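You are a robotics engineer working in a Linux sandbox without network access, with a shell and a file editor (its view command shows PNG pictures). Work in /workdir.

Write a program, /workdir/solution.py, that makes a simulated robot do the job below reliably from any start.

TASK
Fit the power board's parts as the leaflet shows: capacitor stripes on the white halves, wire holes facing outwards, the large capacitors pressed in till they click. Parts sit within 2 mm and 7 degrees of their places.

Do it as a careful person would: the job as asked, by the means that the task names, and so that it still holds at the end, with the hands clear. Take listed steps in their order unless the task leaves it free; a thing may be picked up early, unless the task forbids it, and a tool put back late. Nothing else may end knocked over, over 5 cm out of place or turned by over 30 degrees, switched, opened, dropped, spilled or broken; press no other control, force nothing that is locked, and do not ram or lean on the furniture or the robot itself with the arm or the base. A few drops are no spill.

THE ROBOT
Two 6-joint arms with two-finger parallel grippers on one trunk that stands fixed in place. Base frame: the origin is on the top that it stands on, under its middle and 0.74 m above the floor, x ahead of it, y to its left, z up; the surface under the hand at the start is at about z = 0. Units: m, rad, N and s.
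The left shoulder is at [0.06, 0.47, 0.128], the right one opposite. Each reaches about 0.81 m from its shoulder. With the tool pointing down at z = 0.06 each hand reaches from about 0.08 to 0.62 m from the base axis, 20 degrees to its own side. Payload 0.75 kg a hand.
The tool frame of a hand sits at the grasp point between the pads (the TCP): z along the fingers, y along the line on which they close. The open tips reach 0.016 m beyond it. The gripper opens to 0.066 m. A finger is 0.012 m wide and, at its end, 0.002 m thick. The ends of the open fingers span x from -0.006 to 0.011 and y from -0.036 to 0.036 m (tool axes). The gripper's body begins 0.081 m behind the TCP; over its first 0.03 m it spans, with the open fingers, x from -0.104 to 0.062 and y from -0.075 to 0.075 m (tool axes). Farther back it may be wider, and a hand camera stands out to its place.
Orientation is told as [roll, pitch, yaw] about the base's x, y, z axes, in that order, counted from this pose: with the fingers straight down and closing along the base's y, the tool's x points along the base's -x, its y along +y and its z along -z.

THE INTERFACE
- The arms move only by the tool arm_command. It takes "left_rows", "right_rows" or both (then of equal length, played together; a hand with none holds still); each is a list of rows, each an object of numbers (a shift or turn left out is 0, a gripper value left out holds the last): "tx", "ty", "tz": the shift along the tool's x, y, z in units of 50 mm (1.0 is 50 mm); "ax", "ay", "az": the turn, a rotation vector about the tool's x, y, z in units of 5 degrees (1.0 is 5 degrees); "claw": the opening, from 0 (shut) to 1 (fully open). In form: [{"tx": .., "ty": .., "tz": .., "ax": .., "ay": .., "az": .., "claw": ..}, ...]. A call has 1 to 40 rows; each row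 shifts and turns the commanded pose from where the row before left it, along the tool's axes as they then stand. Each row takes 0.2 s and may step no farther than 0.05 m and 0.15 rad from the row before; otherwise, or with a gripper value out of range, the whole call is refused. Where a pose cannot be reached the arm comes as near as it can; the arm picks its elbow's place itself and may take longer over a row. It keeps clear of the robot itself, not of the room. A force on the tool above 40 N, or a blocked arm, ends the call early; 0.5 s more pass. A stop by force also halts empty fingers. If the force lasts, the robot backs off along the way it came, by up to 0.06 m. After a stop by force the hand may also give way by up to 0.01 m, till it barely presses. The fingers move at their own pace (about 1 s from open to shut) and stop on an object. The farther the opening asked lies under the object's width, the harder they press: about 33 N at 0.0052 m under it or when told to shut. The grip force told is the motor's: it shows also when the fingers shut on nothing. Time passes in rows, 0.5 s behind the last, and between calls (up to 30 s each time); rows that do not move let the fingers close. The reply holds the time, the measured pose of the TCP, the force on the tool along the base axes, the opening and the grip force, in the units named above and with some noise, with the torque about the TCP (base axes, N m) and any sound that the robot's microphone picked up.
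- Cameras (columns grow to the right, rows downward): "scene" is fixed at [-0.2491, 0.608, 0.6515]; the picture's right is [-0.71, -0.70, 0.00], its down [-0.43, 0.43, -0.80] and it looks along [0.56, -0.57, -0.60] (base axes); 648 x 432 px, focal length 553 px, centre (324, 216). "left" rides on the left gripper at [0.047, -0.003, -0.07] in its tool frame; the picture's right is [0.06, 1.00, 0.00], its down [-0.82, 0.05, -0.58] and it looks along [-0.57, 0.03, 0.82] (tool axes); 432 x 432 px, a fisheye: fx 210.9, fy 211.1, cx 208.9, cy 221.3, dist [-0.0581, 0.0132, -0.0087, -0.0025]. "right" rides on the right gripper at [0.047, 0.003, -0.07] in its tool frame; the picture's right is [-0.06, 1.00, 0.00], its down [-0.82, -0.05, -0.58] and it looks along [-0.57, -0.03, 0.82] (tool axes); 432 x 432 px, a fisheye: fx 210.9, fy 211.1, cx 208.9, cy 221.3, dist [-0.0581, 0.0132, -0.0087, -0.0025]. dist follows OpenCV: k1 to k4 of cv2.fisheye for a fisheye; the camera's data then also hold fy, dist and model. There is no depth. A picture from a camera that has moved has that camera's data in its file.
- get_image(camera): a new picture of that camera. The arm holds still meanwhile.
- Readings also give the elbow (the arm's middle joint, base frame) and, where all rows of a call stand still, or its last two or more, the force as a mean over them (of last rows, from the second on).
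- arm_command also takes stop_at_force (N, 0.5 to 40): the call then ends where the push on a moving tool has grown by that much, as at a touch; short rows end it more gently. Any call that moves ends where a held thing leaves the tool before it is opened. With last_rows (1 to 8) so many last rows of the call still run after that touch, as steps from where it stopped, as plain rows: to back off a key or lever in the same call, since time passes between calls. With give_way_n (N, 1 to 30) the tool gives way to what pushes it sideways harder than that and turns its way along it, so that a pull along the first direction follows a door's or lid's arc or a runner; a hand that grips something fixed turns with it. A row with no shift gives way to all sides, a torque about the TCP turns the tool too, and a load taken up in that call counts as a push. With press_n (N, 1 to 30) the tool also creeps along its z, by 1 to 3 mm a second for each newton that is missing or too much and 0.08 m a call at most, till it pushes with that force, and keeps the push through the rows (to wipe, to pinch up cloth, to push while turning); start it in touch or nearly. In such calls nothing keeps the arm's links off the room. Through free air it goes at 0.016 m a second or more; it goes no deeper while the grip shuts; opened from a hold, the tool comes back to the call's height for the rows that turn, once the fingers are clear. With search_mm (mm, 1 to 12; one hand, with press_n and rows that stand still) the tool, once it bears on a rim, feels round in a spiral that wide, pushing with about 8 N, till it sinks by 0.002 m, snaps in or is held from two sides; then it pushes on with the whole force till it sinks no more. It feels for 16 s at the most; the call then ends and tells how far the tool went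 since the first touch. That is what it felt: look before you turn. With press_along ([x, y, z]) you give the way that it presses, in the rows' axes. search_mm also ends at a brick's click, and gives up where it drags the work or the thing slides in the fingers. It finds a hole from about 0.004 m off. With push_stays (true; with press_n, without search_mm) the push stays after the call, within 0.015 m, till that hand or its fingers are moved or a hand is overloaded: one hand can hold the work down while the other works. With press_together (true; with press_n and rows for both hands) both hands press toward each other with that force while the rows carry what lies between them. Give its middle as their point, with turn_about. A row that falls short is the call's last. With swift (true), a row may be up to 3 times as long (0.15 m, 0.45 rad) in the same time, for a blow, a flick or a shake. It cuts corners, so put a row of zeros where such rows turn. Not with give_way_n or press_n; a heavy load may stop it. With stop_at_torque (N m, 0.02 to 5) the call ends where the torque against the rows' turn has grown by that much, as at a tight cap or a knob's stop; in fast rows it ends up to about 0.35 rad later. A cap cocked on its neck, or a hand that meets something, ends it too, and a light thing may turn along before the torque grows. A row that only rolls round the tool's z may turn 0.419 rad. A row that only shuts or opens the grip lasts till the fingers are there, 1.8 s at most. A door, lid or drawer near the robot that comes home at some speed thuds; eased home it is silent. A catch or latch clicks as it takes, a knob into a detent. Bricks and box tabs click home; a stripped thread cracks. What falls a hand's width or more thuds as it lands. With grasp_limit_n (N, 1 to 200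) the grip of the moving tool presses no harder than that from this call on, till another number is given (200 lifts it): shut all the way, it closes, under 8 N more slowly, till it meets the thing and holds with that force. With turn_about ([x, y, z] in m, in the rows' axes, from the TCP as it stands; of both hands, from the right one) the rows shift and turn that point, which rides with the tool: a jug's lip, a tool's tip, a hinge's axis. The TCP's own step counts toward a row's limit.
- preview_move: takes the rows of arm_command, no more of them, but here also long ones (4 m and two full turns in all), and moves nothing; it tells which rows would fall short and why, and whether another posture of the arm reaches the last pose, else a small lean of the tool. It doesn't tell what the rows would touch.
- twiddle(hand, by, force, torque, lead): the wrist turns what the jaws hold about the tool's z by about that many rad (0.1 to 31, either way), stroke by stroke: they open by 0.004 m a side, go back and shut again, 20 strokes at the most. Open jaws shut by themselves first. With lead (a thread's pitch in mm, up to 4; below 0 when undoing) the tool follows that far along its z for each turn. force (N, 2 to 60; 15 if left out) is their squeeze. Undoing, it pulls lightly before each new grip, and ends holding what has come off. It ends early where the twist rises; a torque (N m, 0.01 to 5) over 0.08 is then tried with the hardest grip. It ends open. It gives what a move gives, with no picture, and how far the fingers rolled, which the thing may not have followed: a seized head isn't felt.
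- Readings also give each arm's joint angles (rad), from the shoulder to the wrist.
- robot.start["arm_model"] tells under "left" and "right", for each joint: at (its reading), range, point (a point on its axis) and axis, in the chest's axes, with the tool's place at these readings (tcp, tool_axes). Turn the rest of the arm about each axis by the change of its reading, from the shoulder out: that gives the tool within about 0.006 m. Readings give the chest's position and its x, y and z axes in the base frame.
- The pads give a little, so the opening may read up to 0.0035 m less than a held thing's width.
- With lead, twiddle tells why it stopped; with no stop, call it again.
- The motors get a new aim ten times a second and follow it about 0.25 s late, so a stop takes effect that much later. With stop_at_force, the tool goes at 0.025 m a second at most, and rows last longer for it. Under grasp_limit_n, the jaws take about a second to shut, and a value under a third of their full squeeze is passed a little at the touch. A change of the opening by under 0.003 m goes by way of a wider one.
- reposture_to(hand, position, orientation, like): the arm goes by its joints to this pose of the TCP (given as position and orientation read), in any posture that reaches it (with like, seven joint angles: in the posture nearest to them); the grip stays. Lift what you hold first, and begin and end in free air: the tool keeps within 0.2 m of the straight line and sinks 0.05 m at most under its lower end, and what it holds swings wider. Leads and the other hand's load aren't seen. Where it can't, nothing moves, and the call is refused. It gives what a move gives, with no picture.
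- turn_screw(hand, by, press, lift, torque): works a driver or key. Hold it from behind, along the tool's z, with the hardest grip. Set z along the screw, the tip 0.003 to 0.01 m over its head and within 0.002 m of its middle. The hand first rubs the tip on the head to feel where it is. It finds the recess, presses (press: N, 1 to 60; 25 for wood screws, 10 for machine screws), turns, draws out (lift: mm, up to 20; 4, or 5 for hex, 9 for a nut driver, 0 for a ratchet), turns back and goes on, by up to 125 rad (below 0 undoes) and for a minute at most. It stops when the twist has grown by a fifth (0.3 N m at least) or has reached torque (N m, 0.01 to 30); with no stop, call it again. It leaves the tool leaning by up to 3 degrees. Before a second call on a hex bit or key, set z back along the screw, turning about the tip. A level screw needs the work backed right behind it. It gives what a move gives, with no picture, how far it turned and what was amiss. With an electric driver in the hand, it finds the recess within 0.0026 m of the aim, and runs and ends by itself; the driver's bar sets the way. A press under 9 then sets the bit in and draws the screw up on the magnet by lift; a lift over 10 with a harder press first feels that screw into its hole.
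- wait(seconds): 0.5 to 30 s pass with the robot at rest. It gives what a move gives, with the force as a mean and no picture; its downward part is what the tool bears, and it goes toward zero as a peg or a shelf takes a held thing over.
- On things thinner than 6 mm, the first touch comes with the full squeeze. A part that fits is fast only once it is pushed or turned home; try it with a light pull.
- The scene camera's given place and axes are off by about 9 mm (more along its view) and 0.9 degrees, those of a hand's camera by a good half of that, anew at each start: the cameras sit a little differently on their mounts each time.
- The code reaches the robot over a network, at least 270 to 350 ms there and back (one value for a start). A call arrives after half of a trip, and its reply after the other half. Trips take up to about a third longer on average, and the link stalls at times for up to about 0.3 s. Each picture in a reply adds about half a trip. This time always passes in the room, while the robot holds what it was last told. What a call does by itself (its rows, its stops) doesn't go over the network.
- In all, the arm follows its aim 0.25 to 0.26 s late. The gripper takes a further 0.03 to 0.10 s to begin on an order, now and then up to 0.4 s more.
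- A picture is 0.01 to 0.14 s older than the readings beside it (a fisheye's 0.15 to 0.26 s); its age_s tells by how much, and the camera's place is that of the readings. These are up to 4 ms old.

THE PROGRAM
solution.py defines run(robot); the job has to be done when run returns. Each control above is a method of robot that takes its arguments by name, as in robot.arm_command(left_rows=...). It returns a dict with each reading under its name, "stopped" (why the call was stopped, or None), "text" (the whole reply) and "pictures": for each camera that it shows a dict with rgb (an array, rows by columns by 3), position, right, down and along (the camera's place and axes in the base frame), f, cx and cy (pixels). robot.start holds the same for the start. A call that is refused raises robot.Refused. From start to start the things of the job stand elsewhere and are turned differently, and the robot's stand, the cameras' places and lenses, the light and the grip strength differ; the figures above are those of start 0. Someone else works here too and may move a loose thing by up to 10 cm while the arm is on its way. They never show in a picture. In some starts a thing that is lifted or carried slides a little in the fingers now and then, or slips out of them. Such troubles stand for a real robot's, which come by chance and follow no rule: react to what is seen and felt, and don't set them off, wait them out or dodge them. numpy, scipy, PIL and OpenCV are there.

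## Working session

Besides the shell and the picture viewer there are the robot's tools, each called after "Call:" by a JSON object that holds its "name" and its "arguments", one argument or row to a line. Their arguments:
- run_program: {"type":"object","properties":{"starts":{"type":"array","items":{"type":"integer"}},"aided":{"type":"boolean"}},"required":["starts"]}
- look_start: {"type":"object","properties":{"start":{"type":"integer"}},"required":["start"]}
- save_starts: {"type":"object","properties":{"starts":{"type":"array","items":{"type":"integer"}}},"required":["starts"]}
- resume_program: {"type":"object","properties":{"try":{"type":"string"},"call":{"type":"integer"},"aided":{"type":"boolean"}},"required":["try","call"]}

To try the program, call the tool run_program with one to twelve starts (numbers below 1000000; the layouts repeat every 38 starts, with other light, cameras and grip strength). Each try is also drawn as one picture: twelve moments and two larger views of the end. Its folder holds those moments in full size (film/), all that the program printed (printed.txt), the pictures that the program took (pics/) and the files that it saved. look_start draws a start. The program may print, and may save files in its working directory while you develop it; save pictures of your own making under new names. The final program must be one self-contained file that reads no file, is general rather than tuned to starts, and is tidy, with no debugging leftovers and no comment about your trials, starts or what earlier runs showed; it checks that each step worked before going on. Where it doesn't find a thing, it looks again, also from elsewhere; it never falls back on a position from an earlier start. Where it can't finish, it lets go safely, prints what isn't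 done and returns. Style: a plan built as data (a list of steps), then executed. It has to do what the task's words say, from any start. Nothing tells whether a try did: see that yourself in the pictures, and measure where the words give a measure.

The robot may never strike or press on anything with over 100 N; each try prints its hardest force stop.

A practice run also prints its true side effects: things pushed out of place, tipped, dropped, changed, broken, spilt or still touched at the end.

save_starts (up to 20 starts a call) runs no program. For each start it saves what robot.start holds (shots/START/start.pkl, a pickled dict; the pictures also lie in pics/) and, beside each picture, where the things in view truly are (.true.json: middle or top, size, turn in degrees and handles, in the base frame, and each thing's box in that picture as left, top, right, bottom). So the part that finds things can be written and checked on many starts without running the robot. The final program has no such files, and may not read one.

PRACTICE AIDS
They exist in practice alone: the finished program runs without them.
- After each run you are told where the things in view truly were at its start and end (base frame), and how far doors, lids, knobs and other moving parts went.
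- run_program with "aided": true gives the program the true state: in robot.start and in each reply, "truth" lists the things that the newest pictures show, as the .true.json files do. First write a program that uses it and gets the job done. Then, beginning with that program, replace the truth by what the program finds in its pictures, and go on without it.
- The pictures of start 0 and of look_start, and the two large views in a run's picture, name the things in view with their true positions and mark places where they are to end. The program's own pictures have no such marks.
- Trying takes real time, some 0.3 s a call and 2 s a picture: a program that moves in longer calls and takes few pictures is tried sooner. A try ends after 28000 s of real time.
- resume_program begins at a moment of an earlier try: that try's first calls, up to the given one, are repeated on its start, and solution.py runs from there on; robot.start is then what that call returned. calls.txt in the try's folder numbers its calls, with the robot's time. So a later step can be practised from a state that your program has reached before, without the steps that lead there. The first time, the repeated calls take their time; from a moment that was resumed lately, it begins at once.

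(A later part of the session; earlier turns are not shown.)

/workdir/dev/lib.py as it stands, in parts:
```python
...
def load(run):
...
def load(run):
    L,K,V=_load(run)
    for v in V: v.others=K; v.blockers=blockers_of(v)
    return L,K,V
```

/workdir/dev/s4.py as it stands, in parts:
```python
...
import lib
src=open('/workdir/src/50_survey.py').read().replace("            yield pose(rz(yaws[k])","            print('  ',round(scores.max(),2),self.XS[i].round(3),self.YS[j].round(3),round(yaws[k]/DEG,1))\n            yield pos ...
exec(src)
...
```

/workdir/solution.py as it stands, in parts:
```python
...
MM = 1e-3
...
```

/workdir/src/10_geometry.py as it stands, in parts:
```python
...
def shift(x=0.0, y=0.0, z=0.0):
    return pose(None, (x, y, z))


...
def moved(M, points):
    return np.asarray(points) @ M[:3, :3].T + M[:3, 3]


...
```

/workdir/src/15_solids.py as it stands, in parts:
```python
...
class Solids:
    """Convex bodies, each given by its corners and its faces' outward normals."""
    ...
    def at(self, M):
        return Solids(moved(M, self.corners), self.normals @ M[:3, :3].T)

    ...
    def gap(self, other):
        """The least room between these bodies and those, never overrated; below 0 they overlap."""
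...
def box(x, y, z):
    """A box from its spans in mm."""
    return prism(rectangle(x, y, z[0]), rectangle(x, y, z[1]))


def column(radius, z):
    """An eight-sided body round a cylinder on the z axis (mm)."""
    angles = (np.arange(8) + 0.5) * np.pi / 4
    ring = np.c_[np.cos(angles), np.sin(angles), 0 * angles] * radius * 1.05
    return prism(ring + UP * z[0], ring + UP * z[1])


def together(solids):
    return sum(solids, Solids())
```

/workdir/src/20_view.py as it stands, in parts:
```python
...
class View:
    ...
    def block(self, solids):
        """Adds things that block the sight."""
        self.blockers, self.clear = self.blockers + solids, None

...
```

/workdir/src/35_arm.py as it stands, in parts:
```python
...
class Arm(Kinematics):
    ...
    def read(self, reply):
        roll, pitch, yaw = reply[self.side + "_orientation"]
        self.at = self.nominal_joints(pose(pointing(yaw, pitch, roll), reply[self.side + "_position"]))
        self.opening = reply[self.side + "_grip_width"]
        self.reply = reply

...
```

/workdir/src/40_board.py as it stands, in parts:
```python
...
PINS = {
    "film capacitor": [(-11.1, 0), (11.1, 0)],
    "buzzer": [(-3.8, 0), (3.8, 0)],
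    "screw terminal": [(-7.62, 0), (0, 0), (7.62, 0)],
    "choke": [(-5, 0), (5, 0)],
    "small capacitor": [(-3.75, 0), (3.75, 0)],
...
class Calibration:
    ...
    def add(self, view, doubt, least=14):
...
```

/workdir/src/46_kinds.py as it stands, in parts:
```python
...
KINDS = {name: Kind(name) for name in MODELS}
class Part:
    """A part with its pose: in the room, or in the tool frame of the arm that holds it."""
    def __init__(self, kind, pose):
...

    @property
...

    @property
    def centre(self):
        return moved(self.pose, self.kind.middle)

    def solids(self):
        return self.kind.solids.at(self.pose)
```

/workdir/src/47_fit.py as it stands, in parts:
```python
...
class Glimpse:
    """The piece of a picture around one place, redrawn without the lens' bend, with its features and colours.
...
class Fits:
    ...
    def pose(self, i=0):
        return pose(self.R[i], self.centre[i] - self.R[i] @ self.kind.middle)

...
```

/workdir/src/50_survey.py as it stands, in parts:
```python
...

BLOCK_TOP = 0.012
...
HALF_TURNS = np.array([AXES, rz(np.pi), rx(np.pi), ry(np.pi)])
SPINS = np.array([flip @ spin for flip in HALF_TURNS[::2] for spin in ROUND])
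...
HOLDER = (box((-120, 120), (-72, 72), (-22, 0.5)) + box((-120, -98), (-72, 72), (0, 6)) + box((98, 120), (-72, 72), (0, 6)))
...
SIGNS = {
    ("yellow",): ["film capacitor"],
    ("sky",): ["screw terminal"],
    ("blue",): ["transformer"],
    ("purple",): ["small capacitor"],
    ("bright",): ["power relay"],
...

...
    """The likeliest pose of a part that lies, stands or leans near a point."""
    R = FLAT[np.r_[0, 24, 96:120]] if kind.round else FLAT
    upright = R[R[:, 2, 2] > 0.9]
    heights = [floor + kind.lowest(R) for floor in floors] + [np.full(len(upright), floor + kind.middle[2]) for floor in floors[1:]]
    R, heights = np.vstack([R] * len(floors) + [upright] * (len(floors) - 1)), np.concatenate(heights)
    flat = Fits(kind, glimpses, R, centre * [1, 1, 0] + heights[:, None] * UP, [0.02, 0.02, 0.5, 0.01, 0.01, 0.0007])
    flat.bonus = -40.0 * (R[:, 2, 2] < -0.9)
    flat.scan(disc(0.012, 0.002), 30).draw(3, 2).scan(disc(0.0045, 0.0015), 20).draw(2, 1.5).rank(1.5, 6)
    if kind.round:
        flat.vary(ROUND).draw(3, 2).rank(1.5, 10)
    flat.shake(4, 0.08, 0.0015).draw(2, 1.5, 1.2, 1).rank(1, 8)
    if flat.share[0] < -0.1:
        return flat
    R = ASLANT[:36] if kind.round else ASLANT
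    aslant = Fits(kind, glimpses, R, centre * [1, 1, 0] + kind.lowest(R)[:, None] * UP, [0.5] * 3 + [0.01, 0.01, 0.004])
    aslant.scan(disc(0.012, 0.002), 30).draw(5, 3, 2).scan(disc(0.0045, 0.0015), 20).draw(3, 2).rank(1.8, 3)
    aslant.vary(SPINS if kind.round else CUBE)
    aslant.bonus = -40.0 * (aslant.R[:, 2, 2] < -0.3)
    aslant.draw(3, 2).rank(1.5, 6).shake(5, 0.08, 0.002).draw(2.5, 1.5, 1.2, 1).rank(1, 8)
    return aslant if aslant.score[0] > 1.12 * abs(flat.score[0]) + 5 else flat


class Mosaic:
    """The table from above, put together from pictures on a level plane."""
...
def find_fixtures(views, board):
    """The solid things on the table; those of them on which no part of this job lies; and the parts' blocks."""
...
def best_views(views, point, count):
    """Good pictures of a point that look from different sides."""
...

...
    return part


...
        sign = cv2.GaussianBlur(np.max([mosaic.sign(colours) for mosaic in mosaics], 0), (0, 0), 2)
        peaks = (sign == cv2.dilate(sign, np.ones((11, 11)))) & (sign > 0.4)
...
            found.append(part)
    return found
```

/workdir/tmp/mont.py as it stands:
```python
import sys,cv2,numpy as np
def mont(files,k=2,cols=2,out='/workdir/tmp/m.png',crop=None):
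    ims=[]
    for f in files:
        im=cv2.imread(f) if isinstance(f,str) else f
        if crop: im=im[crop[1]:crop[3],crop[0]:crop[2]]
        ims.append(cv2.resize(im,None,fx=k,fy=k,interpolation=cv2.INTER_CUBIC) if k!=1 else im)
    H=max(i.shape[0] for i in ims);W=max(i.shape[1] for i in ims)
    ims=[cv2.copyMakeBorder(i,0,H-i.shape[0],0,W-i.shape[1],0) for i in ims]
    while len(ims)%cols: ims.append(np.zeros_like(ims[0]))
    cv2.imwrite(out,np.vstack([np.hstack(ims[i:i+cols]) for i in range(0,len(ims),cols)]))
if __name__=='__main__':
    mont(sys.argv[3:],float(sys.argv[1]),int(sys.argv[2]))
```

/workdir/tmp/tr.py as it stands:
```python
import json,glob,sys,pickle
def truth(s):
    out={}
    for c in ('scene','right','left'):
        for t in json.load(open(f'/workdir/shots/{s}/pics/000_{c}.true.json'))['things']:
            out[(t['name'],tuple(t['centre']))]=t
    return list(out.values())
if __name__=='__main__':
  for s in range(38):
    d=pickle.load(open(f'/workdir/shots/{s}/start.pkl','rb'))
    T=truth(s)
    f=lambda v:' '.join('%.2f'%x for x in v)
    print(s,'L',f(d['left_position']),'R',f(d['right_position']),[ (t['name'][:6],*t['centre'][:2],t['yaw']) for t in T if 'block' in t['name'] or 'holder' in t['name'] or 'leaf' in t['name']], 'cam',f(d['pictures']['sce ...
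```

View /workdir/tmp/m7.png

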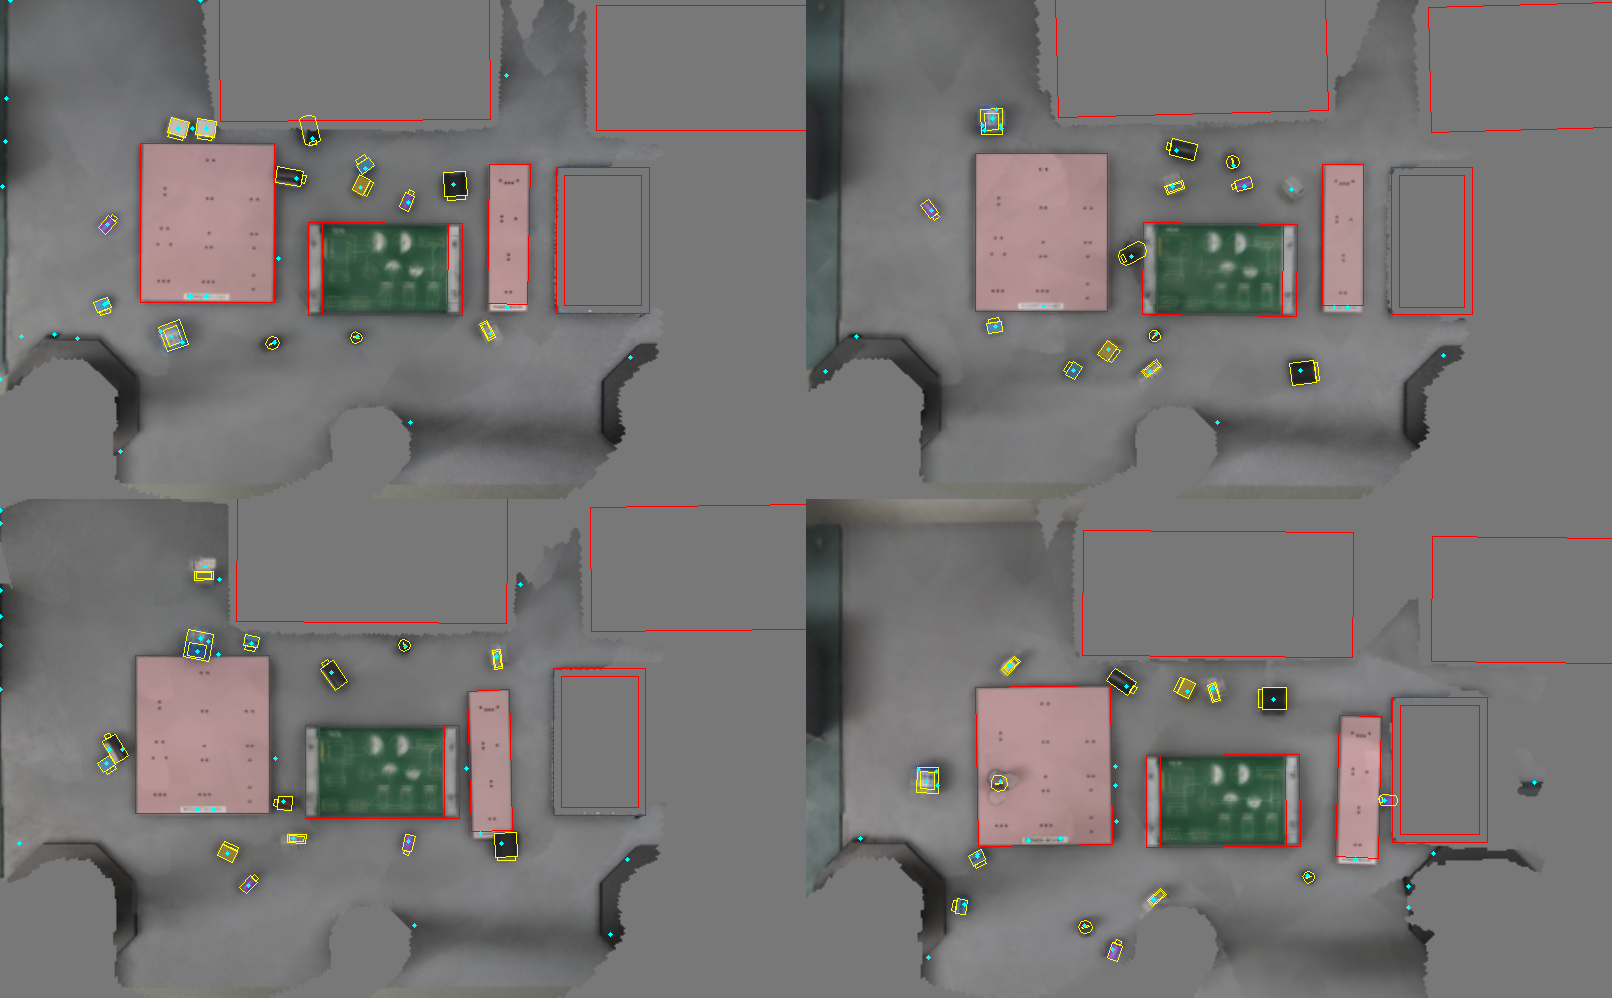

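```bash
cd /workdir/dev; python - <<'E'
p='/workdir/src/50_survey.py'; s=open(p).read()
a=s.index("def find_parts")
s=s[:a]+'''def identify(views, point, names, floors=FLOORS, blockers=Solids()):
    """The part near a point: the likeliest of these kinds, with the odds of each."""
    glimpses = [Glimpse(view, point, 0.046, MM, blockers=blockers) for view in views]
    options = [fit_resting(KINDS[name], glimpses, point, floors) for name in names]
    best = max(options, key=lambda fits: fits.score[0] * abs(fits.share[0]))
    part = Part(best.kind, best.pose())
    part.odds = {fits.kind.name: fits.share[0] * (1 if fits is best else 0.7) for fits in options}
    return part


def find_parts(views, names, allowed, floors=FLOORS):
    """All that may be a part of these kinds, at points that are allowed."""
    mosaics, options, found = [Mosaic(views, height) for height in (0.013, 0.027)], [], []
    for colours, alike in SIGNS.items():
        sign = cv2.GaussianBlur(np.max([mosaic.sign(colours) for mosaic in mosaics], 0), (0, 0), 2)
        peaks = (sign == cv2.dilate(sign, np.ones((11, 11)))) & (sign > 0.4)
        alike = [name for name in alike if name in names]
        for point in filter(allowed, mosaics[0].points[peaks]):
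            chosen = best_views(views, point, 3)
            if alike and chosen:
                options.append(identify(chosen, point, alike, floors))
    for part in sorted(options, key=lambda part: -part.certainty * np.sqrt(part.kind.radius)):
        if part.certainty > 0.05 and allowed(part.centre) and part.solids().gap(together(p.solids() for p in found)) > -0.004:
            found.append(part)
    return found
'''
s=s.replace("BLOCK_TOP = 0.012\n","BLOCK_TOP = 0.012\nFLOORS = (0.0, BLOCK_TOP)\n").replace("def fit_resting(kind, glimpses, centre, floors=(0.0, BLOCK_TOP)):","def fit_resting(kind, glimpses, centre, floors):")
open(p,'w').write(s)
p='/workdir/src/46_kinds.py'; s=open(p).read()
s=s.replace('''        self.kind, self.pose, self.holder, self.place = kind, pose, None, None
''','''        self.kind, self.pose, self.holder, self.place, self.odds = kind, pose, None, None, {}

    @property
    def certainty(self):
        return self.odds[self.kind.name]
''')
open(p,'w').write(s)
E
cat > s2.py <<'E'
from lib import *
import os as _o
ims=[]
for run in [int(x) for x in sys.argv[1:]] or (25,7,11,21,22,23,4,36):
    L,K,V0=load(f'016_start{run}'); V=[v for v in V0 if v.tag in('cal','survey')]; t0=time.process_time()
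    fix,foreign,blocks=find_fixtures(V,L['extra']['board']); t1=time.process_time()
    barred=foreign+HOLDER.at(L['extra']['board'])+column(62,(0,90))+together(column(122,(-128,0)).at(shift(*k.shoulder)) for k in K.values())
    [v.block(fix) for v in V]
    def allowed(p): return -0.44<p[1]<0.56 and barred.gap(box((0,1),(0,1),(7,8)).at(shift(*p[:2])))>-0.002
    P=find_parts(V,list(KINDS),allowed); t2=time.process_time()
    T={}
    for v in V:
        for t in v.truth or []: T[(t['name'],*np.round(t['centre'],2))]=t
    print(run,'time %.1f %.1f'%(t1-t0,t2-t1),'found',len(P)); good=set()
    for t in T.values():
        if t['name'] in PINS:
            d=[np.linalg.norm(moved(p.pose,[0,0,(p.kind.size[2]-0.006)/2])-t['centre']) for p in P]; p=P[np.argmin(d)]
            if min(d)<0.015: good.add(id(p))
            if min(d)>0.009 or p.kind.name!=t['name'] or p.certainty<0.3: print('   poor',t['name'],t['centre'],t['tilt'],round(min(d),3),{k:round(float(x),2) for k,x in p.odds.items()})
    print('   false',[(p.kind.name,p.centre.round(2).tolist(),round(float(p.certainty),2)) for p in P if id(p) not in good])
E
(python s2.py 25 11 22 4 > /tmp/a.txt 2>&1 &  python s2.py 7 21 23 36 > /tmp/b.txt 2>&1; wait); cat /tmp/a.txt /tmp/b.txt
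```

```text
25 time 2.7 33.3 found 14
   poor power relay [0.394, 0.393, 0.016] 0 0.001 {'power relay': 0.2}
   poor heat sink [0.403, -0.25, 0.016] 44 0.005 {'buzzer': 0.15, 'choke': 0.05, 'heat sink': 0.14, 'large capacitor': 0.32}
   false []
11 time 2.4 34.7 found 15
   false [('heat sink', [-0.06, -0.38, 0.02], 0.37)]
22 time 2.5 30.7 found 15
   false [('heat sink', [-0.06, -0.37, 0.02], 0.36)]
4 time 2.5 35.6 found 17
   false [('heat sink', [-0.03, 0.39, 0.02], 0.3), ('power relay', [-0.07, 0.36, 0.02], 0.21), ('power relay', [-0.07, -0.02, 0.02], 0.16)]
7 time 2.7 29.8 found 15
   false [('power relay', [0.24, 0.27, 0.01], 0.06)]
21 time 2.3 26.5 found 14
   poor power relay [0.397, -0.184, 0.016] 0 0.002 {'power relay': 0.14}
   poor heat sink [0.115, -0.207, 0.007] 90 0.005 {'buzzer': 0.12, 'choke': -0.13, 'heat sink': 0.26, 'large capacitor': 0.19}
   false []
23 time 2.5 30.6 found 17
   false [('large capacitor', [0.28, -0.15, 0.01], 0.21), ('power relay', [0.16, 0.55, 0.02], 0.14), ('large capacitor', [0.56, -0.23, 0.02], 0.08)]
36 time 2.4 25.4 found 14
   false []
```

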